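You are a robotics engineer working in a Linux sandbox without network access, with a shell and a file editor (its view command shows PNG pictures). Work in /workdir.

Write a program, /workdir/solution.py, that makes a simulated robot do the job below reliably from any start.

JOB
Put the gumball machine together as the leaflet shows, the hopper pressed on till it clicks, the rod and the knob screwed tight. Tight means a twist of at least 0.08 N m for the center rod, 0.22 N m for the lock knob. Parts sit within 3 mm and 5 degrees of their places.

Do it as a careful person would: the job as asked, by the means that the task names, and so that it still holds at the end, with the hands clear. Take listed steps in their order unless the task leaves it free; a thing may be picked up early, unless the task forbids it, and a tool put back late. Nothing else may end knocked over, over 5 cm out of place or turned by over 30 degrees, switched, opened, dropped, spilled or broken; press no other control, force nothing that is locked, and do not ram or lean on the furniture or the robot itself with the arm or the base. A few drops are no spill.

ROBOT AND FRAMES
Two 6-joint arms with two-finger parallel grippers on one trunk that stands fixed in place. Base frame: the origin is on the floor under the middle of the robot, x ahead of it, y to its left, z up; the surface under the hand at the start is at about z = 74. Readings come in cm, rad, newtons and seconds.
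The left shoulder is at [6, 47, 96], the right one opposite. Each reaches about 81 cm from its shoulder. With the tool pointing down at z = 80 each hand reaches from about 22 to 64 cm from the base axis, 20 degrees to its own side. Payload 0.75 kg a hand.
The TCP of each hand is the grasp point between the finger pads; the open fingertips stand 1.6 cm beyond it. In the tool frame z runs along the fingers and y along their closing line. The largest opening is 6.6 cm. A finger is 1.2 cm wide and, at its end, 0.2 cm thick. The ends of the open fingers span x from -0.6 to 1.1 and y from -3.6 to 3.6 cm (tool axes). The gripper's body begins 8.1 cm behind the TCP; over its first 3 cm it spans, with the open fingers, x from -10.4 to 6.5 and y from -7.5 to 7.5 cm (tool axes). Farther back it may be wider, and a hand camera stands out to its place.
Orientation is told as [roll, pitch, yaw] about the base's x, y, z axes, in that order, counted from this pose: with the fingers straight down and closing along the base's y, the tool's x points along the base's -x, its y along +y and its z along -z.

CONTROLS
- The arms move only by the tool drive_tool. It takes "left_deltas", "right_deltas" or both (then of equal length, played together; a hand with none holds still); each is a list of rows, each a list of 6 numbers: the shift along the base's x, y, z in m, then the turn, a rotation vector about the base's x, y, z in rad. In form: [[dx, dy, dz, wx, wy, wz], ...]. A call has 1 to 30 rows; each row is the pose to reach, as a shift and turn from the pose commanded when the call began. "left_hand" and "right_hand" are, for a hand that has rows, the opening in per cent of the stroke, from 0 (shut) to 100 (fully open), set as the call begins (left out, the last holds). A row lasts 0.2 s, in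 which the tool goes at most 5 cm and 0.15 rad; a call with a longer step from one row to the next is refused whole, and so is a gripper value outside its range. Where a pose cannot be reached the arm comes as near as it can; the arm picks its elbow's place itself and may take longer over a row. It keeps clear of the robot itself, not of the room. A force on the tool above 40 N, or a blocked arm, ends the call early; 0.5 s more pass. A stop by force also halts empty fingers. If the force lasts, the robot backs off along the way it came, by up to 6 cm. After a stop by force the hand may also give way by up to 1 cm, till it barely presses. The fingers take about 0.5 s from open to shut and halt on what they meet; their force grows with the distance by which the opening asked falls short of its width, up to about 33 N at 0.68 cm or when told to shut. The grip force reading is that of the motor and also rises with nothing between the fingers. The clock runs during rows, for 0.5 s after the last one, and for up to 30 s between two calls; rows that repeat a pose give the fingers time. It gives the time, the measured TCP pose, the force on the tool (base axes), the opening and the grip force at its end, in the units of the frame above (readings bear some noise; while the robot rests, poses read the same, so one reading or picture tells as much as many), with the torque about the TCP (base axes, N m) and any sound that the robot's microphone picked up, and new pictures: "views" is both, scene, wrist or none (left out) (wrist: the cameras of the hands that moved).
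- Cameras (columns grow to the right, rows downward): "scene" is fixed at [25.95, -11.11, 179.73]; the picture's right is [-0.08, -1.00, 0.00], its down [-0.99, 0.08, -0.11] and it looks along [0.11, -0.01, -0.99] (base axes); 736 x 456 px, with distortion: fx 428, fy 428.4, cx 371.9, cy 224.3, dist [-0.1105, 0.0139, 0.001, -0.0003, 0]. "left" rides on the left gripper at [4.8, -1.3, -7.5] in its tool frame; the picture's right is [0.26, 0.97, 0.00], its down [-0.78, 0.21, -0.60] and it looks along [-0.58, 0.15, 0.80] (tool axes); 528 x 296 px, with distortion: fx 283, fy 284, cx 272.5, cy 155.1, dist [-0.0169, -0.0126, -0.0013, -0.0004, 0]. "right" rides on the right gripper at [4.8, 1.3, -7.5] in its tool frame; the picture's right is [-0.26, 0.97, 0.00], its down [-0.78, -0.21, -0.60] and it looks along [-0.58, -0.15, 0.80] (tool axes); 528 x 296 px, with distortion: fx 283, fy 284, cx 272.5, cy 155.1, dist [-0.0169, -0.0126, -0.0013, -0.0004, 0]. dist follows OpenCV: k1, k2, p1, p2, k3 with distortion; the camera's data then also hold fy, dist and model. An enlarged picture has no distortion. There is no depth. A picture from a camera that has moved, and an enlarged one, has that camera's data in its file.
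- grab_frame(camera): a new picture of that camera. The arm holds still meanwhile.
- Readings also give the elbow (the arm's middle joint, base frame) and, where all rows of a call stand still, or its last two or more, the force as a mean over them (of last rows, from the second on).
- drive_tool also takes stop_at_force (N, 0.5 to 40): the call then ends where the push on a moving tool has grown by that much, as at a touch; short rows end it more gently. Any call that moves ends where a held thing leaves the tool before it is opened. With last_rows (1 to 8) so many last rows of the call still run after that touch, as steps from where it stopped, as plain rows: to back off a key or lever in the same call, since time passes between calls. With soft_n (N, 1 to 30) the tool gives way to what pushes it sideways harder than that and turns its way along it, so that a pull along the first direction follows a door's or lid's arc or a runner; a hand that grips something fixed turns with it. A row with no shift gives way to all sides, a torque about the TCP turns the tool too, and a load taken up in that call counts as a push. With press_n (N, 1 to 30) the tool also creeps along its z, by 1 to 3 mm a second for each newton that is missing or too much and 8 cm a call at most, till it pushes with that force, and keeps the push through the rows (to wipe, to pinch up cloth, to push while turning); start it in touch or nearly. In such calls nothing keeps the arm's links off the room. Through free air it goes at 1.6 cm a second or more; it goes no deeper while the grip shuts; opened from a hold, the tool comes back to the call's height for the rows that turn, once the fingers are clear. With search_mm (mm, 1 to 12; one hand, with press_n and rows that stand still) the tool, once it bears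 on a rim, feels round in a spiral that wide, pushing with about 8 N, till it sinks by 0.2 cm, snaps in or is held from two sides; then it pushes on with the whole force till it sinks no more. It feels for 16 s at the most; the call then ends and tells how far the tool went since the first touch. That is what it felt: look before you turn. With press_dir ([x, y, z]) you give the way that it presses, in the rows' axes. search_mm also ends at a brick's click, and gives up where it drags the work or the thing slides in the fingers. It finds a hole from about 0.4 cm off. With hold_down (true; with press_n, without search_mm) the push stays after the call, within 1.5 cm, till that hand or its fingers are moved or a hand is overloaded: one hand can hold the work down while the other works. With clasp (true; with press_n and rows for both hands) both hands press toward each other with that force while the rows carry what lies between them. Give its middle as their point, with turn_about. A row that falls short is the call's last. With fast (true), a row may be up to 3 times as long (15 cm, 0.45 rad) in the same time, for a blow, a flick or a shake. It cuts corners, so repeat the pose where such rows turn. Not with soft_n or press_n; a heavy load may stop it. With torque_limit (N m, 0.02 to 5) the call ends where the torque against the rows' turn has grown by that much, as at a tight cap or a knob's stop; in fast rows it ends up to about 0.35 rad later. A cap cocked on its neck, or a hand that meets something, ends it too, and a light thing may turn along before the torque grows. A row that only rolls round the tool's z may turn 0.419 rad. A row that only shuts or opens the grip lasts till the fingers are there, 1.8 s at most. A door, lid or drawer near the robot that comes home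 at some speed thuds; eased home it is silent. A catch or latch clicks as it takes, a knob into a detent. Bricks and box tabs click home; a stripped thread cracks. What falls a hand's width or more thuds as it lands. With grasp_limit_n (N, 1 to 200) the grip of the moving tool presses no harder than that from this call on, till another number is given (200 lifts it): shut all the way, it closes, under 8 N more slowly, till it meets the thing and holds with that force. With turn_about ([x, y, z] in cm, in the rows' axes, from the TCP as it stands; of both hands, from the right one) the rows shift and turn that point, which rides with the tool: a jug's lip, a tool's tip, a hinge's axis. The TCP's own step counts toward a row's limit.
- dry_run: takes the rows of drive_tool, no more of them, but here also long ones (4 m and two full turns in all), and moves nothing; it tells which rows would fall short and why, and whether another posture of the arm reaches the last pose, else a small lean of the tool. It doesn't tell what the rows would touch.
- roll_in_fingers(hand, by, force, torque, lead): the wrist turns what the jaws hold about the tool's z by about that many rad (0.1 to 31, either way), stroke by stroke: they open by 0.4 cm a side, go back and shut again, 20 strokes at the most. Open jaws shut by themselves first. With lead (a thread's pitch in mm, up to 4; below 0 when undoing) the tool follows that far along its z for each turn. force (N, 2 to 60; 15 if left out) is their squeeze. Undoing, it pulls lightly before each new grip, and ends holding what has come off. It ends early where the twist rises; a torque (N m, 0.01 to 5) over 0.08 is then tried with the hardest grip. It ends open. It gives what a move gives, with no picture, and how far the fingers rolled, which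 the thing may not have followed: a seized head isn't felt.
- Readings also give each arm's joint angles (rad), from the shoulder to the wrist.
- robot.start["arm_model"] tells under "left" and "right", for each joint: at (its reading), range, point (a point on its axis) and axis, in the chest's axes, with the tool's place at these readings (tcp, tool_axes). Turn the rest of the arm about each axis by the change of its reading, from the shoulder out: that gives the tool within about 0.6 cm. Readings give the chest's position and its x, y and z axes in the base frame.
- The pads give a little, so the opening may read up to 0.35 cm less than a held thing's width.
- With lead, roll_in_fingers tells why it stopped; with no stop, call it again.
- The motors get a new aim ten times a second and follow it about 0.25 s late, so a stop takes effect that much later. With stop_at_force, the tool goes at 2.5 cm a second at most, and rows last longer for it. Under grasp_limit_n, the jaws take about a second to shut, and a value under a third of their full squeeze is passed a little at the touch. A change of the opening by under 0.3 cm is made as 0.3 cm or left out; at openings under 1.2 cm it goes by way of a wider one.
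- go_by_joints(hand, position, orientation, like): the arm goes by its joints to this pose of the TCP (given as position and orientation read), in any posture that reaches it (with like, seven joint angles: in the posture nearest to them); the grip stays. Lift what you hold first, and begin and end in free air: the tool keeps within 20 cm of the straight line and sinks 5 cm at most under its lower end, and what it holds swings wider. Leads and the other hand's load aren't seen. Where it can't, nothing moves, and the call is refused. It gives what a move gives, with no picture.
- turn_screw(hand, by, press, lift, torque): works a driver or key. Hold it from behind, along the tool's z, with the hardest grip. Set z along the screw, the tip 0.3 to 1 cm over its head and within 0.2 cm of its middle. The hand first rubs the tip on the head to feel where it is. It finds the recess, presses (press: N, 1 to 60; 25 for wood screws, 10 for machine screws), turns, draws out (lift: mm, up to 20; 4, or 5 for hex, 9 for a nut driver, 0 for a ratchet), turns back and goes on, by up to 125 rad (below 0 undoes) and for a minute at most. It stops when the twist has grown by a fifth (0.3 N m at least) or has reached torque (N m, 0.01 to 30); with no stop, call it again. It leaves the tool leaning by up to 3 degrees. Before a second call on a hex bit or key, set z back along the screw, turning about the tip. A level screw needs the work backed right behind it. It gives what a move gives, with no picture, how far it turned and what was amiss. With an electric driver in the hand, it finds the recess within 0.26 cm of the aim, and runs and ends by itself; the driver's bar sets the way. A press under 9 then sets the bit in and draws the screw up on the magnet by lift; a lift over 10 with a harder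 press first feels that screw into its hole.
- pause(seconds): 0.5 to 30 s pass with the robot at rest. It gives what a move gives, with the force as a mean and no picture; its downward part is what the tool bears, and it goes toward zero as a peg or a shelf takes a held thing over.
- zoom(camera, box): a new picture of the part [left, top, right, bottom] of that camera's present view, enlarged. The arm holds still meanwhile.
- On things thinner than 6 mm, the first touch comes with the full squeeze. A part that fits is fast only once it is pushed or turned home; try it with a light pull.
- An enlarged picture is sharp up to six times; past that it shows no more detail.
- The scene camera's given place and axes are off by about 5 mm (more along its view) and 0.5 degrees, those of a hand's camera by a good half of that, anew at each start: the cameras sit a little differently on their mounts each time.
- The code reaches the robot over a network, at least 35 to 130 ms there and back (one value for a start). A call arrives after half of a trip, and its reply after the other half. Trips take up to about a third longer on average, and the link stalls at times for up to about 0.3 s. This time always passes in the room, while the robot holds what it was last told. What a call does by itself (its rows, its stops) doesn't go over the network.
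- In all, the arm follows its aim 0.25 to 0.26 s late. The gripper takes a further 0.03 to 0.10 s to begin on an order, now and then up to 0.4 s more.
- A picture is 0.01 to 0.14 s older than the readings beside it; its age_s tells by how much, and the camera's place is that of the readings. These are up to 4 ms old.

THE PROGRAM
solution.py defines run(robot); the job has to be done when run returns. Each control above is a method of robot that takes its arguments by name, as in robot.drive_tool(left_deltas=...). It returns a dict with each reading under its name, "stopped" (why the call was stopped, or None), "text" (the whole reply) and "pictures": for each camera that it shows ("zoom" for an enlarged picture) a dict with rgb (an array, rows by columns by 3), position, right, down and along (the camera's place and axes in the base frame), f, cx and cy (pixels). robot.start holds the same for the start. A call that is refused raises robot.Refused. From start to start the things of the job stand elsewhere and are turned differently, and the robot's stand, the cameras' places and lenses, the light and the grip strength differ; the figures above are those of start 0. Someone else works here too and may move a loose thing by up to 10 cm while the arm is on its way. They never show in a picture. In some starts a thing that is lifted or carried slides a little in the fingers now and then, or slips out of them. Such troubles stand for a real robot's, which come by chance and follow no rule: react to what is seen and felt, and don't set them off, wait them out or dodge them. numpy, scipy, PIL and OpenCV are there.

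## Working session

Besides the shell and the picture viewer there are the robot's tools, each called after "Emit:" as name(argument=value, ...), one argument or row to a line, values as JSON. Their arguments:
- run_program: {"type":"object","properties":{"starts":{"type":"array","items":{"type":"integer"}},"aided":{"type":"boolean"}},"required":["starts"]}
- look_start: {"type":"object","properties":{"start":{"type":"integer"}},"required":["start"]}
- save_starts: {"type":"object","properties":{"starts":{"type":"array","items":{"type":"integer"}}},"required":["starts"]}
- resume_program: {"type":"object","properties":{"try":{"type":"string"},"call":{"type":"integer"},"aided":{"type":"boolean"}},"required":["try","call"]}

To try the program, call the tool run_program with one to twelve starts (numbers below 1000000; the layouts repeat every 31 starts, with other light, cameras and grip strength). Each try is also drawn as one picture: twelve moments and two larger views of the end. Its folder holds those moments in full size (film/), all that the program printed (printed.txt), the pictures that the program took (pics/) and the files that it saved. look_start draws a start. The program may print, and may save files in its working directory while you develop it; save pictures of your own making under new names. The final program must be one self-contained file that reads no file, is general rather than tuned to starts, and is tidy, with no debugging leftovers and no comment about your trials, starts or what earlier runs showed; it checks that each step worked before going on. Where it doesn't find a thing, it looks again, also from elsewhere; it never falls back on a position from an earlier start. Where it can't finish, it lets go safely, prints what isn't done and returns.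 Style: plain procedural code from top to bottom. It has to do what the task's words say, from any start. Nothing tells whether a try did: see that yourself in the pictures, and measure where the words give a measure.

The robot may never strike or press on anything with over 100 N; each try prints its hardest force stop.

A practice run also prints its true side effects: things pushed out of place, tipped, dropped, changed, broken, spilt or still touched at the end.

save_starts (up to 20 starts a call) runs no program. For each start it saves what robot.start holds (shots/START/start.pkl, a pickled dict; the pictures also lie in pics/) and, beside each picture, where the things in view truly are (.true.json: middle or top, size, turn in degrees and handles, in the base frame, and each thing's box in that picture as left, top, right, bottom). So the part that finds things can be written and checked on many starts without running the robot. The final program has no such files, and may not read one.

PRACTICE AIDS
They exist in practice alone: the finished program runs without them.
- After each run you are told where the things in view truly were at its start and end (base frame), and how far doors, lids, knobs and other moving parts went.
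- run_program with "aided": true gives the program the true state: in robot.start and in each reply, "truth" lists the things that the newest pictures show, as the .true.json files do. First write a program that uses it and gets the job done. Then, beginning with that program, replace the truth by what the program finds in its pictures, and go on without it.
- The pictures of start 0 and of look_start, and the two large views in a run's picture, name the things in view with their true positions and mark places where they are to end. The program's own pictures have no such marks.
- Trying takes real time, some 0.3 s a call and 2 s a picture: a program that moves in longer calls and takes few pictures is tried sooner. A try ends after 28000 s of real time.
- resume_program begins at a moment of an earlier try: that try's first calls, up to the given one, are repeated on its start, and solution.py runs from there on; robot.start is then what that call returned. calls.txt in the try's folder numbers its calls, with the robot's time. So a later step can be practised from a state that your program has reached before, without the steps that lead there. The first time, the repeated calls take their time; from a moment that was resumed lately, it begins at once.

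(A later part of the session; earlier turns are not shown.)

```bash
cd /workdir; cat src/a_geometry.py src/b_parts.py
```

```text
"""Puts the gumball machine together.

Every part has a small 3-D model. The edges of these models are matched in the pictures, and one Kalman filter
keeps the places of the parts, the hands and the cameras. Lengths are in cm, angles in rad.
"""
import re
from contextlib import suppress

import cv2
import numpy as np
from scipy.spatial import ConvexHull
from scipy.spatial.transform import Rotation

HANDS = ("left", "right")
TABLE_Z = 74.0
UP = np.array([0.0, 0.0, 1.0])
PLAIN, RED, BLACK, STEEL, GOLD, WHITE, BLUE, GLASS, FINGER = range(9)


# ---------------------------------------------------------------- poses (4 x 4 matrices)

def turn(vector):
    return cv2.Rodrigues(np.array(vector, float))[0]


def turn_vector(rot):
    return Rotation.from_matrix(rot).as_rotvec()


def pose(place=(0, 0, 0), rot=None, yaw=0.0):
    out = np.eye(4)
    out[:3, :3] = turn([0, 0, yaw]) if rot is None else rot
    out[:3, 3] = place
    return out


def inverse(t):
    return pose(-t[:3, :3].T @ t[:3, 3], t[:3, :3].T)


def apply(t, points):
    return np.asarray(points, float) @ t[:3, :3].T + t[:3, 3]


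def twist(step, pivot=np.zeros(3)):
    """The motion that turns by step[3:] about the pivot and then shifts by step[:3]."""
    rot = turn(step[3:])
    return pose(pivot - rot @ pivot + step[:3], rot)


def difference(a, b):
    """The shift and the turn that lead from pose b to pose a."""
    return np.r_[a[:3, 3] - b[:3, 3], turn_vector(a[:3, :3] @ b[:3, :3].T)]


def yaw_of(t):
    return float(np.arctan2(t[1, 0] - t[0, 1], t[0, 0] + t[1, 1]))


def tilt_of(t):
    return float(np.arccos(np.clip(t[2, 2], -1, 1)))


def wrap(angle, period=2 * np.pi):
    return (angle + period / 2) % period - period / 2


def length(vector):
    return float(np.linalg.norm(vector))


def corners(half, low, high):
    return np.mgrid[-half:half:2j, -half:half:2j, low:high:2j].reshape(3, -1).T


def ramp(value, zero, one):
    return np.clip((value - zero) / (one - zero), 0, 1)


# ---------------------------------------------------------------- the arms

SHOULDER = {"left": np.array([6.0, 47.0, 96.0]), "right": np.array([6.0, -47.0, 96.0])}
OUTWARD = {"left": 1, "right": -1}
LINKS = np.array([[0, 0, 0], [6, 0, 30], [0, 0, 30], [0, 0, 0], [0, 0, 0], [0, 0, 20.0]])
AXES = np.array([[0, 0, 1], [0, 1, 0], [0, 1, 0], [0, 0, 1], [0, 1, 0], [0, 0, 1.0]])
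DOWN = np.diag([-1.0, 1, -1])


def forward(hand, joints):
    """The tool's pose at these joint angles, and how it shifts and turns with each of them."""
    rot, place, axes, places = np.eye(3), SHOULDER[hand], [], []
    for angle, axis, link in zip(joints, AXES, LINKS):
        axes.append(rot @ axis)
        places.append(place)
        rot = rot @ turn(axis * angle)
        place = place + rot @ link
    return pose(place, rot), np.vstack([np.cross(axes, place - np.array(places)).T, np.array(axes).T])


def wrist_of(hand, tool):
    return tool[:3, 3] - LINKS[5, 2] * tool[:3, 2] - SHOULDER[hand]


def joints_for(hand, tool):
    wrist = wrist_of(hand, tool)
    upper, fore, span = length(LINKS[1]), length(LINKS[2]), length(wrist)
    crook = np.arctan2(LINKS[1, 0], LINKS[1, 2])
    bend = np.arccos(np.clip((span ** 2 - upper ** 2 - fore ** 2) / (2 * upper * fore), -1, 1))
    heading = np.arctan2(wrist[1], wrist[0])
    pitch = np.arctan2(length(wrist[:2]), wrist[2]) - np.arctan2(fore * np.sin(bend), upper + fore * np.cos(bend))
    m = (turn([0, 0, heading]) @ turn([0, pitch + bend, 0])).T @ tool[:3, :3]
    return np.array([heading, pitch - crook, bend + crook, np.arctan2(m[1, 2], m[0, 2]),
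                     np.arccos(np.clip(m[2, 2], -1, 1)), np.arctan2(m[2, 1], -m[2, 0])])


def read_pose(reply, hand):
    return pose(reply[hand + "_position"], Rotation.from_euler("xyz", reply[hand + "_orientation"]).as_matrix() @ DOWN)


# ---------------------------------------------------------------- meshes

def loft(loops, colour, closed=False):
    """A solid through counter-clockwise loops of equal length, listed bottom, outside, top."""
    loops = np.array(loops, float)
    count, n = loops.shape[:2]
    faces = [[k * n + i, k * n + (i + 1) % n, (k + 1) % count * n + (i + 1) % n, (k + 1) % count * n + i]
             for k in range(count - (not closed)) for i in range(n)]
    if not closed:
        faces += [list(range(n - 1, -1, -1)), list(range((count - 1) * n, count * n))]
    return {"points": loops.reshape(-1, 3), "faces": faces, "colours": [colour] * len(faces)}


def lathe(profile, colour, closed=False, sides=40):
    angles = np.arange(sides) * 2 * np.pi / sides
    return loft([[(r * np.cos(a), r * np.sin(a), z) for a in angles] for r, z in profile], colour, closed)


def prism(outline, low, high, colour):
    return loft([[(x, y, z) for x, y in outline] for z in (low, high)], colour)


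def rectangle(x0, x1, y0, y1, z):
    return [(x0, y0, z), (x1, y0, z), (x1, y1, z), (x0, y1, z)]


def block(x0, x1, y0, y1, low, high, colour):
    return loft([rectangle(x0, x1, y0, y1, z) for z in (low, high)], colour)


def oblong(x, y, z, cut):
    """A level rectangle of these half sizes with its corners cut."""
    return [(a, b, z) for a, b in [(x, cut - y), (x, y - cut), (x - cut, y), (cut - x, y),
                                   (-x, y - cut), (-x, cut - y), (cut - x, -y), (x - cut, -y)]]


def moved(piece, t):
    return dict(piece, points=apply(t, piece["points"]))


def mesh(*pieces):
    """Joins pieces and lists their face normals and their edges with the two faces at each."""
    points, faces, colours = np.zeros((0, 3)), [], []
    for piece in pieces:
        faces += [np.array(face) + len(points) for face in piece["faces"]]
        points = np.vstack([points, piece["points"]])
        colours += piece["colours"]
    normals = np.array([np.cross(points[f], points[np.roll(f, -1)]).sum(0) for f in faces])
    normals /= np.linalg.norm(normals, axis=1, keepdims=True) + 1e-12
    owner = {(a, b): k for k, f in enumerate(faces) for a, b in zip(f, np.roll(f, -1))}
    edges = np.array([(a, b, k, owner[b, a]) for (a, b), k in owner.items() if a < b])
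    middle = (points.min(0) + points.max(0)) / 2
    return {"points": points, "faces": faces, "normals": normals, "edges": edges, "colours": np.array(colours),
            "first": np.array([f[0] for f in faces]), "middle": middle,
            "radius": np.linalg.norm(points - middle, axis=1).max(),
            "sharp": (normals[edges[:, 2]] * normals[edges[:, 3]]).sum(1) < 0.8}


# ---------------------------------------------------------------- the parts (origin in the middle of the foot)

def base_mesh():
    out, inner, slot, floor, rail = 5.2, 4.62, 2.29, 4.19, 4.73
    walls = [(slot, -out), (out, -out), (out, out), (-out, out), (-out, -out), (-slot, -out), (-slot, -inner),
             (-inner, -inner), (-inner, inner), (inner, inner), (inner, -inner), (slot, -inner)]
    return mesh(loft([oblong(6.4, 6.4, 0.05, 0.15), oblong(6.4, 6.4, 0.92, 0.15), oblong(6.21, 6.21, 1.11, 0.1)], RED),
                block(-out, out, -out, out, 1.11, floor, RED), prism(walls, floor, 9.0, RED),
                block(-slot, slot, -out, -inner, floor, 4.48, RED),
                block(2.75, 2.98, -1.41, 3.0, floor, rail, RED), block(-2.98, -2.75, -1.41, 3.0, floor, rail, RED),
                block(-2.05, 2.05, -2.05, -1.82, floor, rail, RED), block(-2.05, 2.05, 3.29, 3.51, floor, rail, RED),
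                block(-1.5, 1.5, -5.75, -out, 1.4, 3.85, STEEL))


def cup_mesh():
    return mesh(loft([oblong(2.5, 2.39, 0, 0.18), oblong(2.5, 2.39, 3.76, 0.18), oblong(2.28, 2.17, 3.76, 0.05),
                      oblong(2.28, 2.17, 0.2, 0.05)], BLACK))


def mechanism_mesh():
    half = [(2.8, -0.74), (2.8, -0.39), (2.17, -0.39), (2.17, 0.39), (2.75, 0.39), (2.75, 1.53)]
    return mesh(prism(half + [(-x, y) for x, y in half[::-1]], 0, 4.5, STEEL),
                block(-1.67, 1.67, -2.04, -1.28, 1.47, 2.06, GOLD), block(-1.28, 1.28, -0.7, -0.48, 4.4, 4.51, BLACK))


def hopper_mesh():
    return mesh(block(-5.2, 5.2, -5.2, 5.2, 0.55, 1.08, RED),
                lathe([(3.64, 1.08), (3.9, 1.08), (3.9, 2.68), (3.64, 2.95)], RED, True),
                lathe([(0.48, 1.08), (0.48, 3.35)], RED, sides=16), lathe([(0.3, 3.35), (0.3, 4.9)], STEEL, sides=16))


def wheel_mesh():
    return mesh(lathe([(3.04, 0), (3.4, 0), (3.4, 0.87), (3.04, 0.87)], WHITE, True),
                lathe([(0.55, 0), (1.05, 0), (1.05, 2.48), (0.55, 2.48)], WHITE, True, 24),
                *[moved(block(1.0, 3.06, -0.2, 0.2, 0, 0.87, WHITE), pose(yaw=k * np.pi / 3)) for k in range(6)])


def plate_mesh():
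    angles = np.linspace(0, 0.97, 6)
    blade = [(3.4 * np.cos(a), 3.4 * np.sin(a)) for a in angles] + [(1.5 * np.cos(a), 1.5 * np.sin(a)) for a in angles[::-1]]
    return mesh(lathe([(1.22, 0), (1.7, 0), (1.7, 1.58), (1.22, 1.58)], BLUE, True, 32),
                *[moved(prism(blade, 0, 0.34, BLUE), pose(yaw=k * 2 * np.pi / 3)) for k in range(3)])


def rod_mesh():
    return mesh(lathe([(0.8, 0), (0.8, 7.0)], STEEL, sides=6), lathe([(0.285, 7.0), (0.285, 11.0)], STEEL, sides=16))


def stand_mesh():
    return mesh(loft([oblong(2.6, 2.6, 0, 0.08), oblong(2.6, 2.6, 2.5, 0.08), oblong(1.04, 1.04, 2.5, 0.01),
                      oblong(1.04, 1.04, 0.4, 0.01)], BLACK))


def globe_mesh():
    ball = [(5.95 * np.cos(a), 4.8 + 5.29 * np.sin(a)) for a in np.linspace(-0.74, 0.83, 12)]
    foot, neck = [(4.03, 1.1), (4.03, 0), (4.33, 0), (4.33, 1.1)], [(3.94, 8.75), (3.94, 9.6), (3.6, 9.6), (3.6, 8.75)]
    return mesh(lathe(foot + ball + neck, GLASS, sides=48))


def ring_mesh():
    return mesh(lathe([(4.0, 0), (4.4, 0), (4.4, 1.2), (3.35, 1.2), (3.35, 0.78), (4.0, 0.78)], BLACK, True, 48))


def lid_mesh():
    return mesh(lathe([(0.4, 0), (4.85, 0), (4.85, 0.64), (4.38, 1.16), (1.6, 1.85), (1.6, 3.1), (0.4, 3.1)],
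                      RED, True, 48))


def knob_mesh():
    return mesh(lathe([(0.4, 0.8), (0.4, 0), (1.38, 0), (1.38, 1.5), (1.19, 1.81), (0.65, 2.1)], GOLD, sides=24))


def finger_mesh(opening, whole):
    """Both fingers in the tool's frame: their wedges alone, or whole."""
    sections = [(-3.3, -2.24, 1.46, 0.5, 2.33), (1.5, -0.5, 0.5, 0.0, 0.16)]
    if whole:
        sections = [(-6.2, -3.3, 2.7, 0.8, 2.9), (-5.2, -3.0, 2.8, 0.7, 2.9), (-4.0, -2.55, 2.2, 0.58, 2.6)] + sections
    spans = lambda side, near, far: sorted((side * (opening / 2 + near), side * (opening / 2 + far)))
    return mesh(*[loft([rectangle(TIP_X + x0, TIP_X + x1, *spans(side, near, far), z) for z, x0, x1, near, far in sections], FINGER)
                  for side in (1, -1)])


TIP_X = 0.35
UPPER_ARM = mesh(block(-3, 9, -3.8, 3.8, -8, 33, FINGER))
FOREARM = mesh(block(-3, 3, -3.8, 3.8, -3, 33, FINGER))
PALM = mesh(block(-10, 7, -7, 7, -23, -7, FINGER))
HOPPER_PLUG = mesh(block(-4.5, 4.5, -2.5, 2.5, 0, 0.55, RED))
MESHES = {"base": base_mesh(), "cup": cup_mesh(), "mechanism": mechanism_mesh(), "hopper": hopper_mesh(),
          "wheel": wheel_mesh(), "plate": plate_mesh(), "rod": rod_mesh(), "globe": globe_mesh(), "ring": ring_mesh(),
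          "lid": lid_mesh(), "knob": knob_mesh(), "stand": stand_mesh()}
```

```bash
cd /workdir; cat src/c_pictures.py src/d_filter.py
```

```text
# ---------------------------------------------------------------- pictures

SHADES = np.array([[170, 170, 170], [130, 25, 30], [35, 35, 35], [170, 170, 170], [170, 130, 40], [170, 170, 170],
                   [35, 70, 130], [170, 170, 170], [25, 25, 25]], np.float32)


def camera_pose(picture):
    u, _, vt = np.linalg.svd(np.array([picture["right"], picture["down"], picture["along"]], float).T)
    return pose(picture["position"], u @ vt)


def make_view(picture, camera):
    """A picture without distortion, with its lens and with how much each pixel looks like each material."""
    rgb, f, cx, cy = picture["rgb"], picture["f"], picture["cx"], picture["cy"]
    if picture.get("dist") is not None:
        lens = np.array([[f, 0, cx], [0, picture.get("fy", f), cy], [0, 0, 1.0]])
        plain = np.array([[f, 0, cx], [0, f, cy], [0, 0, 1.0]])
        maps = cv2.initUndistortRectifyMap(lens, np.array(picture["dist"], float), None, plain, rgb.shape[1::-1], cv2.CV_32FC1)
        rgb = cv2.remap(rgb, *maps, cv2.INTER_CUBIC, borderMode=cv2.BORDER_REPLICATE)
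    image = cv2.GaussianBlur(rgb.astype(np.float32), (0, 0), 0.8)
    r, g, b = image.transpose(2, 0, 1)
    yellow, warmth = ramp((g - b) / (g + b + 20), 0.16, 0.3), (r - g) / (r + g + 20)
    red, gold = ramp(warmth, 0.08, 0.22) * (1 - yellow), ramp(warmth, -0.2, -0.08) * yellow
    blue = ramp((b - r) / (b + r + 20), 0.08, 0.25)
    grey, bright = 1 - np.maximum(np.maximum(red, yellow), blue), image.max(2)
    black, anything = grey * ramp(bright, 135, 85), np.ones_like(r)
    looks = np.array([anything, red, black, anything, gold, grey * ramp(bright, 35, 70), blue, anything, black])
    return {"rgb": rgb, "image": image, "looks": looks, "camera": camera, "pose": camera_pose(picture), "f": f,
            "centre": np.array([cx, cy], float), "size": np.array(rgb.shape[1::-1])}


def pixels(view, points):
    local = apply(inverse(view["pose"]), points)
    return local[..., :2] / np.maximum(local[..., 2:], 0.3) * view["f"] + view["centre"]


def on_level(view, uv, z):
    """Where the rays through these pixels meet the level z."""
    flat = (np.asarray(uv, float) - view["centre"]) / view["f"]
    ray = np.concatenate([flat, np.ones(flat.shape[:-1] + (1,))], -1) @ view["pose"][:3, :3].T
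    return view["pose"][:3, 3] + ray * (z - view["pose"][2, 3]) / ray[..., 2:]


def render(view, things):
    """Which face shows at each pixel (0: none), and each face's plane, normal, material and thing."""
    width, height = view["size"]
    nearness, index = np.zeros((height, width), np.float32), np.zeros((height, width), np.int32)
    planes, normals, colours, owners = [np.zeros((1, 3))], [np.zeros((1, 3))], [[PLAIN]], [[-1]]
    count, (cx, cy), f = 1, view["centre"], view["f"]
    xs, ys = np.arange(width, dtype=np.float32), np.arange(height, dtype=np.float32)[:, None]
    to_pixels = np.array([[1 / f, 0, -cx / f], [0, 1 / f, -cy / f], [0, 0, 1]])
    for number, (shape, place) in enumerate(things):
        local = inverse(view["pose"]) @ place
        points, normal = apply(local, shape["points"]), shape["normals"] @ local[:3, :3].T
        offset = (normal * points[shape["first"]]).sum(1)
        plane = normal / np.minimum(offset, -1e-6)[:, None] @ to_pixels
        uv = np.clip(points[:, :2] / np.maximum(points[:, 2:], 0.3) * f + view["centre"], -3e4, 3e4)
        fine = np.round(uv * 16).astype(np.int32)
        for k in np.flatnonzero((offset < -1e-3) & (shape["colours"] != GLASS)):
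            face = shape["faces"][k]
            x0, y0, w, h = cv2.boundingRect(fine[face] >> 4)
            x1, y1, x0, y0 = min(x0 + w + 1, width), min(y0 + h + 1, height), max(x0, 0), max(y0, 0)
            if x1 <= x0 or y1 <= y0:
                continue
            mask = np.zeros((y1 - y0, x1 - x0), np.uint8)
            cv2.fillPoly(mask, [fine[face] - np.int32([x0 * 16, y0 * 16])], 1, shift=4)
            a, b, c = plane[k].tolist()
            near = np.minimum(a * xs[x0:x1] + (b * ys[y0:y1] + c), 1 / max(points[face, 2].min(), 0.3))
            mask = mask.view(bool) & (near > nearness[y0:y1, x0:x1])
            nearness[y0:y1, x0:x1][mask] = near[mask]
            index[y0:y1, x0:x1][mask] = count + k
        count += len(plane)
        planes.append(plane)
        normals.append(normal)
        colours.append(shape["colours"])
        owners.append([number] * len(plane))
    return {"index": index, "nearness": nearness, "planes": np.vstack(planes), "normals": np.vstack(normals),
            "colours": np.concatenate(colours), "owners": np.concatenate(owners)}


def edge_normals(view, points, ways):
    way = pixels(view, points + 0.01 * ways) - pixels(view, points)
    return way[:, ::-1] * [1, -1] / (np.linalg.norm(way, axis=1, keepdims=True) + 1e-9)


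def edge_samples(view, shape, place, others, margin=5):
    """Points on the edges of a thing that the camera should see, with their directions and the materials beside them."""
    drawn = render(view, [(shape, place)] + others)
    points = apply(place, shape["points"])
    facing = ((shape["normals"] @ place[:3, :3].T) * (view["pose"][:3, 3] - points[shape["first"]])).sum(1) > 0
    a, b, f1, f2 = shape["edges"].T
    glass = shape["colours"][0] == GLASS
    edges = np.flatnonzero((facing[f1] != facing[f2]) | (shape["sharp"] & (facing[f1] | glass)))
    corners = pixels(view, points)
    sizes = np.minimum(np.linalg.norm(corners[a[edges]] - corners[b[edges]], axis=1), 2000)
    sizes /= np.clip(sizes.sum() / 500, 2, 5)
    ends = np.cumsum(sizes)
    marks = np.arange(0.5, ends[-1])
    which = np.searchsorted(ends, marks)
    share, edges = 1 - (ends[which] - marks) / sizes[which], edges[which]
    ways = points[b[edges]] - points[a[edges]]
    points = points[a[edges]] + ways * share[:, None]
    ways /= np.linalg.norm(ways, axis=1, keepdims=True)
    uv, depth = pixels(view, points), apply(inverse(view["pose"]), points)[:, 2]
    keep = ((uv > 5) & (uv < view["size"] - 6)).all(1) & (depth > 2)
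    uv, normals = np.clip(uv, 5, view["size"] - 6), edge_normals(view, points, ways)
    at = lambda picture, spots: picture[tuple(np.round(spots).astype(int).T[::-1])]
    sides = [at(drawn["index"], uv + side * normals) for side in (-2, 2)]
    gaps = [1 / np.maximum((drawn["planes"][s, :2] * uv).sum(1) + drawn["planes"][s, 2], 1e-4) - depth for s in sides]
    colours = np.column_stack([drawn["colours"][s] for s in sides])
    cover = np.where(drawn["owners"][drawn["index"]] > 0, drawn["nearness"], 0).astype(np.float32)
    keep &= np.minimum(*gaps) > -0.25
    keep &= at(cv2.erode(drawn["nearness"], np.ones((3, 3), np.uint8)), uv) * (depth - 0.25) < 1
    keep &= at(cv2.dilate(cover, np.ones((2 * margin + 1,) * 2, np.uint8)), uv) * (depth - 0.6) < 1
    keep &= (((drawn["normals"][sides[0]] * drawn["normals"][sides[1]]).sum(1) < 0.85) | (np.abs(gaps[0] - gaps[1]) > 0.2)
             | (colours[:, 0] != colours[:, 1]) | glass)
    keep &= ~np.isin(colours, (BLACK, FINGER)).all(1) | (colours == BLACK).all(1)
    return {"points": points[keep], "ways": ways[keep], "colours": colours[keep], "edges": edges[keep], "share": share[keep]}


def edge_merit(view, colours, before, after, step):
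    """How well each colour step (0 to 1) suits an edge with these materials at the pixels before and after it."""
    spot = lambda uv: np.clip(uv + 0.5, 0, view["size"] - 1).astype(int).T[::-1]
    (v0, u0), (v1, u1) = spot(before), spot(after)
    looks = view["looks"][colours[:, 0], v0, u0] * view["looks"][colours[:, 1], v1, u1]
    if step is None:
        step = view["image"][v1, u1] - view["image"][v0, u0]
    else:
        step = step.swapaxes(0, 1)
    size = np.sqrt((step * step).sum(-1))
    wrong = (step * (SHADES[colours[:, 1]] - SHADES[colours[:, 0]])).sum(-1) < 0
    half = np.where(colours[:, 0] == colours[:, 1], 10, np.where(SHADES[colours[:, 0], 1] == SHADES[colours[:, 1], 1], 12, 30))
    return (size / (size + half) * (0.1 + 0.9 * looks) * (1 - 0.8 * wrong)).T


def match_edges(view, edges, width):
    """For each edge point: its normal, how far along that the picture's edge lies, and the merit of the match."""
    uv, normals = pixels(view, edges["points"]), edge_normals(view, edges["points"], edges["ways"])
    reach = int(2.5 * width) + 2
    line = uv[:, None] + np.arange(-reach - 1, reach + 2)[None, :, None] * normals[:, None]
    shade = 0
    for side in (-1.5, 0, 1.5):
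        spots = (line + side * (normals[:, ::-1] * [1, -1])[:, None]).astype(np.float32)
        shade = shade + cv2.remap(view["image"], spots[..., 0], spots[..., 1], cv2.INTER_LINEAR, borderMode=cv2.BORDER_REPLICATE) / 3
    step, line = shade[:, 2:] - shade[:, :-2], line[:, 1:-1]
    size, offsets = np.linalg.norm(step, axis=2), np.arange(-reach, reach + 1)
    merit = edge_merit(view, edges["colours"], line - 2.5 * normals[:, None], line + 2.5 * normals[:, None], step * 1.6)
    merit = merit[:, 1:-1] * (size[:, 1:-1] > size[:, :-2]) * (size[:, 1:-1] >= size[:, 2:])
    merit *= np.exp(-0.5 * (offsets[1:-1] / width) ** 2)
    rows, best = np.arange(len(uv)), merit.argmax(1)
    a, b, c = (size[rows, best + k] for k in range(3))
    return normals, offsets[best + 1] + np.clip((a - c) / (2 * (a - 2 * b + c) - 1e-6), -0.5, 0.5), merit[rows, best]


def pixel_rates(view, points, normals, pivot):
    """How far each point's image moves along its normal for a small shift and turn about the pivot."""
    local = apply(inverse(view["pose"]), points)
    rate = np.column_stack([normals, -(normals * local[:, :2]).sum(1) / local[:, 2]]) * view["f"] / local[:, 2:]
    rate = rate @ view["pose"][:3, :3].T
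    return np.hstack([rate, np.cross(points - pivot, rate)])


def shifted(edges, motion):
    return dict(edges, points=apply(motion, edges["points"]), ways=edges["ways"] @ motion[:3, :3].T)


def search_pose(view, edges, pivot, doubt):
    """A few distinct steps, drawn from the doubt about a thing's pose, that bring its edges near those in the picture."""
    few = slice(None, None, 1 + len(edges["points"]) // 130)
    points, colours = edges["points"][few], edges["colours"][few]
    uv, normals = pixels(view, points), edge_normals(view, points, edges["ways"][few])
    root = np.linalg.cholesky(doubt)
    rates = np.stack([pixel_rates(view, points, np.tile(axis, (len(uv), 1)), pivot) for axis in np.eye(2)], 1) @ root
    _, spread, axes = np.linalg.svd(rates.reshape(-1, 6) / np.sqrt(len(uv)), full_matrices=False)
    rates, root = rates @ axes.T, root @ axes.T
    if spread[0] < 1.5:
        return [np.zeros(6)]
    gap = 2.0
    while np.prod(1 + 3 * spread / gap) > 1500:
        gap *= 1.2
    random = np.random.default_rng(0)
    draws = random.normal(size=(int(np.prod(1 + 3 * spread / gap) * 2) + 100, 6)) * 1.3 * np.minimum(spread / gap, 1)
    for narrowing in range(4):
        spots = uv[:, None] + (rates @ draws.T).transpose(0, 2, 1)
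        merit = edge_merit(view, colours, spots - gap * normals[:, None], spots + gap * normals[:, None], None)
        order = np.argsort((draws ** 2).sum(1) / 250 - merit.mean(0))[:300]
        best = []
        while len(order) and len(best) < (8, 6, 4, 3)[narrowing]:
            best.append(draws[order[0]])
            order = order[np.linalg.norm((draws[order] - best[-1]) * spread, axis=1) > 1.5 * gap]
        draws = np.vstack([best] + [draw + random.normal(size=(60, 6)) * np.minimum(0.45 * gap / spread, 0.7) for draw in best])
        gap = max(2.0, 0.6 * gap)
    return [root @ draw for draw in best]


def refine_pose(view, edges, pivot, doubt, step, widths):
    """Fits edge points to the picture. Gives the step, what the picture tells about it, and the merit of the fit."""
    for width in widths:
        now = shifted(edges, twist(step, pivot))
        normals, offsets, merit = match_edges(view, now, width)
        rates = pixel_rates(view, now["points"], normals, pivot + step[:3])
        blur = 0.02 * view["f"] / length(pivot - view["pose"][:3, 3])
        weights = merit / (0.15 * width ** 2 + blur ** 2) * min(0.3, 40 / len(merit))
        told = rates.T @ (rates * weights[:, None])
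        pull = rates.T @ (weights * offsets) + told @ step
        step = np.linalg.solve(told + np.linalg.inv(doubt), pull)
    return {"step": step, "told": told, "pull": pull, "merit": merit.mean(), "count": len(merit),
            "surprise": step @ np.linalg.solve(doubt, step)}


def fit_pose(view, shape, place, doubt, others):
    """Where a thing lies in a picture, as a step about its middle from the expected place; None if it is out of sight."""
    pivot = apply(place, shape["middle"])
    edges = edge_samples(view, shape, place, others)
    if len(edges["points"]) < 15:
        return None
    fits = [refine_pose(view, edges, pivot, doubt, step, (3, 3, 2, 2, 1.5)) for step in search_pose(view, edges, pivot, doubt)]
    step = max(fits, key=lambda fit: fit["merit"] - fit["surprise"] / 250)["step"]
    edges = edge_samples(view, shape, twist(step, pivot) @ place, others)
    if len(edges["points"]) < 15:
        return None
    return refine_pose(view, shifted(edges, inverse(twist(step, pivot))), pivot, doubt, step, (2, 2, 1.5, 1.5, 1.5))


# ---------------------------------------------------------------- the filter: frames that hang on one another

FRAMES = ["table", "scene", "left", "right", "left eye", "right eye", "left joints", "right joints"] + list(MESHES)
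SLOT = {name: slice(6 * k, 6 * k + 6) for k, name in enumerate(FRAMES)}
SAG = np.array([0.07, 0.07, 0.07, 0.0035, 0.0035, 0.0035])
JOINT_ERRORS = np.array([0.008, 0.012, 0.012, 0.035, 0.035, 0.05])


def new_world(robot):
    start = robot.start
    world = {"robot": robot, "reply": start, "parent": dict.fromkeys(MESHES, "table"), "local": {},
             "doubt": np.eye(6 * len(FRAMES)) * 1e-8, "offsets": {}, "read": {}, "mount": {}, "aim": {}, "bias": {}, "way": {}, "lens": {}, "held": {}, "seats": {}, "shift": np.zeros(3), "stuck": set(), "astray": set(), "mishaps": 0, "back": np.inf, "heard": "", "idle twists": [], "twists": [0.0] * 3}
    set_frame(world, "table", None, pose([0, 0, TABLE_Z]), [0, 0, 0.15, 0, 0, 0])
    set_frame(world, "scene", None, camera_pose(start["pictures"]["scene"]), [0.5, 0.5, 1.0, 0.009, 0.009, 0.009])
    for hand in HANDS:
        world["read"][hand] = read_pose(start, hand)
        world["aim"][hand] = joints_for(hand, pose(start[hand + "_position"], DOWN))
        world["mount"][hand] = inverse(world["read"][hand]) @ camera_pose(start["pictures"][hand])
        world["offsets"][hand], world["bias"][hand], world["way"][hand] = np.zeros((3, 6))
        loosen(world, hand + " joints", JOINT_ERRORS)
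        set_frame(world, hand, None, pose(), SAG)
        set_frame(world, hand + " eye", hand, world["mount"][hand], [0.35, 0.35, 0.35, 0.005, 0.005, 0.005])
    for camera, picture in start["pictures"].items():
        world["lens"][camera] = dict(picture, size=np.array(picture["rgb"].shape[1::-1]))
    return world


def set_frame(world, name, parent, local, spread):
    world["parent"][name], world["local"][name] = parent, local
    world["doubt"][SLOT[name]] = 0
    world["doubt"][:, SLOT[name]] = 0
    loosen(world, name, spread)


def loosen(world, name, spread):
    """Adds to the doubt about a frame. For a part, the spread is along and about the room's axes."""
    change = np.kron(np.eye(2), placed(world, name)[:3, :3].T if name in MESHES else np.eye(3)) * spread
    world["doubt"][SLOT[name], SLOT[name]] += change @ change.T + 1e-8 * np.eye(6)


def arm_state(world, hand):
    """The tool's pose with the joints' zero errors put right, and how it changes with them."""
    joints = joints_for(hand, world["read"][hand])
    true, rates = forward(hand, joints + world["offsets"][hand])
    return true @ inverse(forward(hand, joints)[0]) @ world["read"][hand], rates


def placed(world, name):
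    parent, local = world["parent"][name], world["local"][name]
    if name in HANDS:
        return arm_state(world, name)[0] @ local
    return local if parent is None else placed(world, parent) @ local


def rates_of(world, name, pivot):
    """How a frame shifts at the pivot, and turns, with each number of the filter's state."""
    rates = np.zeros((6, 6 * len(FRAMES)))
    while name is not None:
        place = placed(world, name)
        carry = np.eye(6)
        carry[:3, 3:] = np.cross(np.eye(3), pivot - place[:3, 3]).T
        rates[:, SLOT[name]] = carry @ np.kron(np.eye(2), place[:3, :3])
        if name in HANDS:
            rates[:, SLOT[name + " joints"]] = carry @ arm_state(world, name)[1]
        name = world["parent"][name]
    return rates


def learn(world, rates, told, pull):
    """Takes in a measurement of rates @ state, given by its information matrix and vector."""
    gain = world["doubt"] @ rates.T @ np.linalg.inv(np.eye(len(told)) + told @ rates @ world["doubt"] @ rates.T)
    step = gain @ pull
    doubt = world["doubt"] - gain @ told @ rates @ world["doubt"]
    world["doubt"] = (doubt + doubt.T) / 2
    for name in world["local"]:
        world["local"][name] = world["local"][name] @ twist(step[SLOT[name]])
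    for hand in HANDS:
        world["offsets"][hand] = world["offsets"][hand] + step[SLOT[hand + " joints"]]


def hang(world, name, parent):
    """Hangs a frame on another one, leaving its place and what is known about that as they are."""
    place = placed(world, name)
    change = np.eye(6 * len(FRAMES))
    change[SLOT[name]] = np.kron(np.eye(2), place[:3, :3].T) @ (rates_of(world, name, place[:3, 3])
                                                               - rates_of(world, parent, place[:3, 3]))
    world["doubt"] = change @ world["doubt"] @ change.T
    world["parent"][name], world["local"][name] = parent, inverse(placed(world, parent)) @ place


def note_reading(world, hand, reading):
    """Takes in a new reading of a hand's pose; the farther it has moved, the less is known of its sag."""
    step = difference(reading, world["read"][hand])
    world["read"][hand] = reading
    kept = np.exp(-(length(step[:3]) + 20 * length(step[3:])) / 25)
    world["local"][hand] = twist(kept * difference(world["local"][hand], pose()))
    world["doubt"][SLOT[hand]] *= kept
    world["doubt"][:, SLOT[hand]] *= kept
    loosen(world, hand, SAG * np.sqrt(1 - kept ** 2))


def call(world, control, **arguments):
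    reply = getattr(world["robot"], control)(**arguments)
    world["heard"] += str(reply.get("heard") or "")
    if "right_position" in reply:
        world["reply"] = reply
        for hand in HANDS:
            note_reading(world, hand, read_pose(reply, hand))
    return reply


# ---------------------------------------------------------------- looking

# The merit from which on a fit is used, and that from which on it shows beyond doubt that a part lies just so.
LEAST_MERIT = dict.fromkeys(FRAMES, 0.24) | {"globe": 0.2, "rod": 0.3, "cup": 0.2, "knob": 0.17}
SURE_MERIT = dict.fromkeys(FRAMES, 0.36) | {"globe": 0.38, "knob": 0.32, "stand": 0.45, "rod": 0.45, "mechanism": 0.43}
SIZE_ERROR = 0.05


def eye_of(camera):
    return camera if camera == "scene" else camera + " eye"


def opening(world, hand):
    return world["reply"][hand + "_gripper_width"]


def snap(world, camera, points=None):
    """A new picture, enlarged on these points if any are given."""
    if points is None:
        view = make_view(call(world, "grab_frame", camera=camera)["pictures"][camera], camera)
    else:
        view = make_view(call(world, "zoom", camera=camera, box=box_round(world, camera, points))["pictures"]["zoom"], camera)
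    if camera in HANDS:
        note_reading(world, camera, view["pose"] @ inverse(world["mount"][camera]))
    view["pose"] = placed(world, eye_of(camera))
    return view


def box_round(world, camera, points):
    lens = world["lens"][camera]
    local = apply(inverse(placed(world, eye_of(camera))), points)
    flat = local[:, :2] / np.maximum(local[:, 2:], 1)
    uv = np.clip(flat * (1 + lens["dist"][0] * np.minimum((flat ** 2).sum(1, keepdims=True), 1)) * lens["f"]
                 + [lens["cx"], lens["cy"]], 0, lens["size"])
    size = np.maximum(uv.max(0) - uv.min(0) + 16, 5.5 * lens["f"] / max(local[:, 2].mean(), 1))
    half = lens["size"] / 2 * np.clip((size / lens["size"]).max(), 1 / 6, 0.98)
    middle = np.clip((uv.min(0) + uv.max(0)) / 2, half, lens["size"] - half)
    return [int(value) for value in np.r_[middle - half, middle + half]]


def outline(world, name, extra=0.0):
    """Points all round a part, pushed outward by the extra distance."""
    shape = MESHES[name]
    spokes = shape["points"][::1 + len(shape["points"]) // 100] - shape["middle"]
    return apply(placed(world, name), shape["middle"] + spokes * (1 + extra / np.linalg.norm(spokes, axis=1, keepdims=True)))


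def parts(world, without):
    return [(MESHES[name], placed(world, name)) for name in MESHES if name not in without and name in world["local"]]


def arm_shapes(hand, tool):
    """Rough boxes round the links of an arm whose tool has this pose."""
    joints = joints_for(hand, tool)
    upper = pose(SHOULDER[hand], turn([0, 0, joints[0]]) @ turn([0, joints[1], 0]))
    return [(UPPER_ARM, upper), (FOREARM, upper @ pose(LINKS[1], turn([0, joints[2], 0]))), (PALM, tool)]


def robot_shapes(world, view):
    """What a picture can show of the robot."""
    shapes = [(finger_mesh(opening(world, hand), True), placed(world, hand)) for hand in HANDS]
    if view["camera"] == "scene":
        shapes += [shape for hand in HANDS for shape in arm_shapes(hand, placed(world, hand))]
    return shapes


def in_the_way(world, view, without, shape, place):
    """The other things that show near a thing in a picture."""
    eye = view["pose"][:3, 3]

    def cone(thing):
        way = apply(thing[1], thing[0]["middle"]) - eye
        return way / length(way), np.arcsin(min(thing[0]["radius"] / length(way), 1))

    way, width = cone((shape, place))
    return [thing for thing in parts(world, without)
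            if np.arccos(np.clip(cone(thing)[0] @ way, -1, 1)) < cone(thing)[1] + width] + robot_shapes(world, view)


def measure(world, view, name):
    """Fits a part, or a hand's fingers, to a picture, without changing what is known.

    The models' sizes are a little off, so how large a part looks says only so much about its distance.
    """
    view["pose"], place = placed(world, eye_of(view["camera"])), placed(world, name)
    shape = finger_mesh(opening(world, name), False) if name in HANDS else MESHES[name]
    pivot = apply(place, shape["middle"])
    rates = rates_of(world, name, pivot) - rates_of(world, eye_of(view["camera"]), pivot)
    depth = np.r_[pivot - view["pose"][:3, 3], 0, 0, 0] * SIZE_ERROR / shape["radius"] * (name not in HANDS)
    doubt = rates @ world["doubt"] @ rates.T + np.outer(depth, depth) + 1e-8 * np.eye(6)
    fit = fit_pose(view, shape, place, doubt, [] if name in HANDS else in_the_way(world, view, [name], shape, place))
    if fit:
        kept = np.eye(6) - np.outer(fit["told"] @ depth, depth) / (1 + depth @ fit["told"] @ depth)
        fit.update(rates=rates, told=kept @ fit["told"], pull=kept @ fit["pull"])
    return fit


def convincing(fit, least):
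    return bool(fit and fit["merit"] > least and fit["surprise"] < 40)


def observe(world, view, name, least=None):
    """Learns from a picture where a thing is. Tells whether it was seen."""
    fit = measure(world, view, name)
    seen = convincing(fit, least or LEAST_MERIT[name])
    if seen:
        learn(world, fit["rates"], fit["told"], fit["pull"])
    return seen
```

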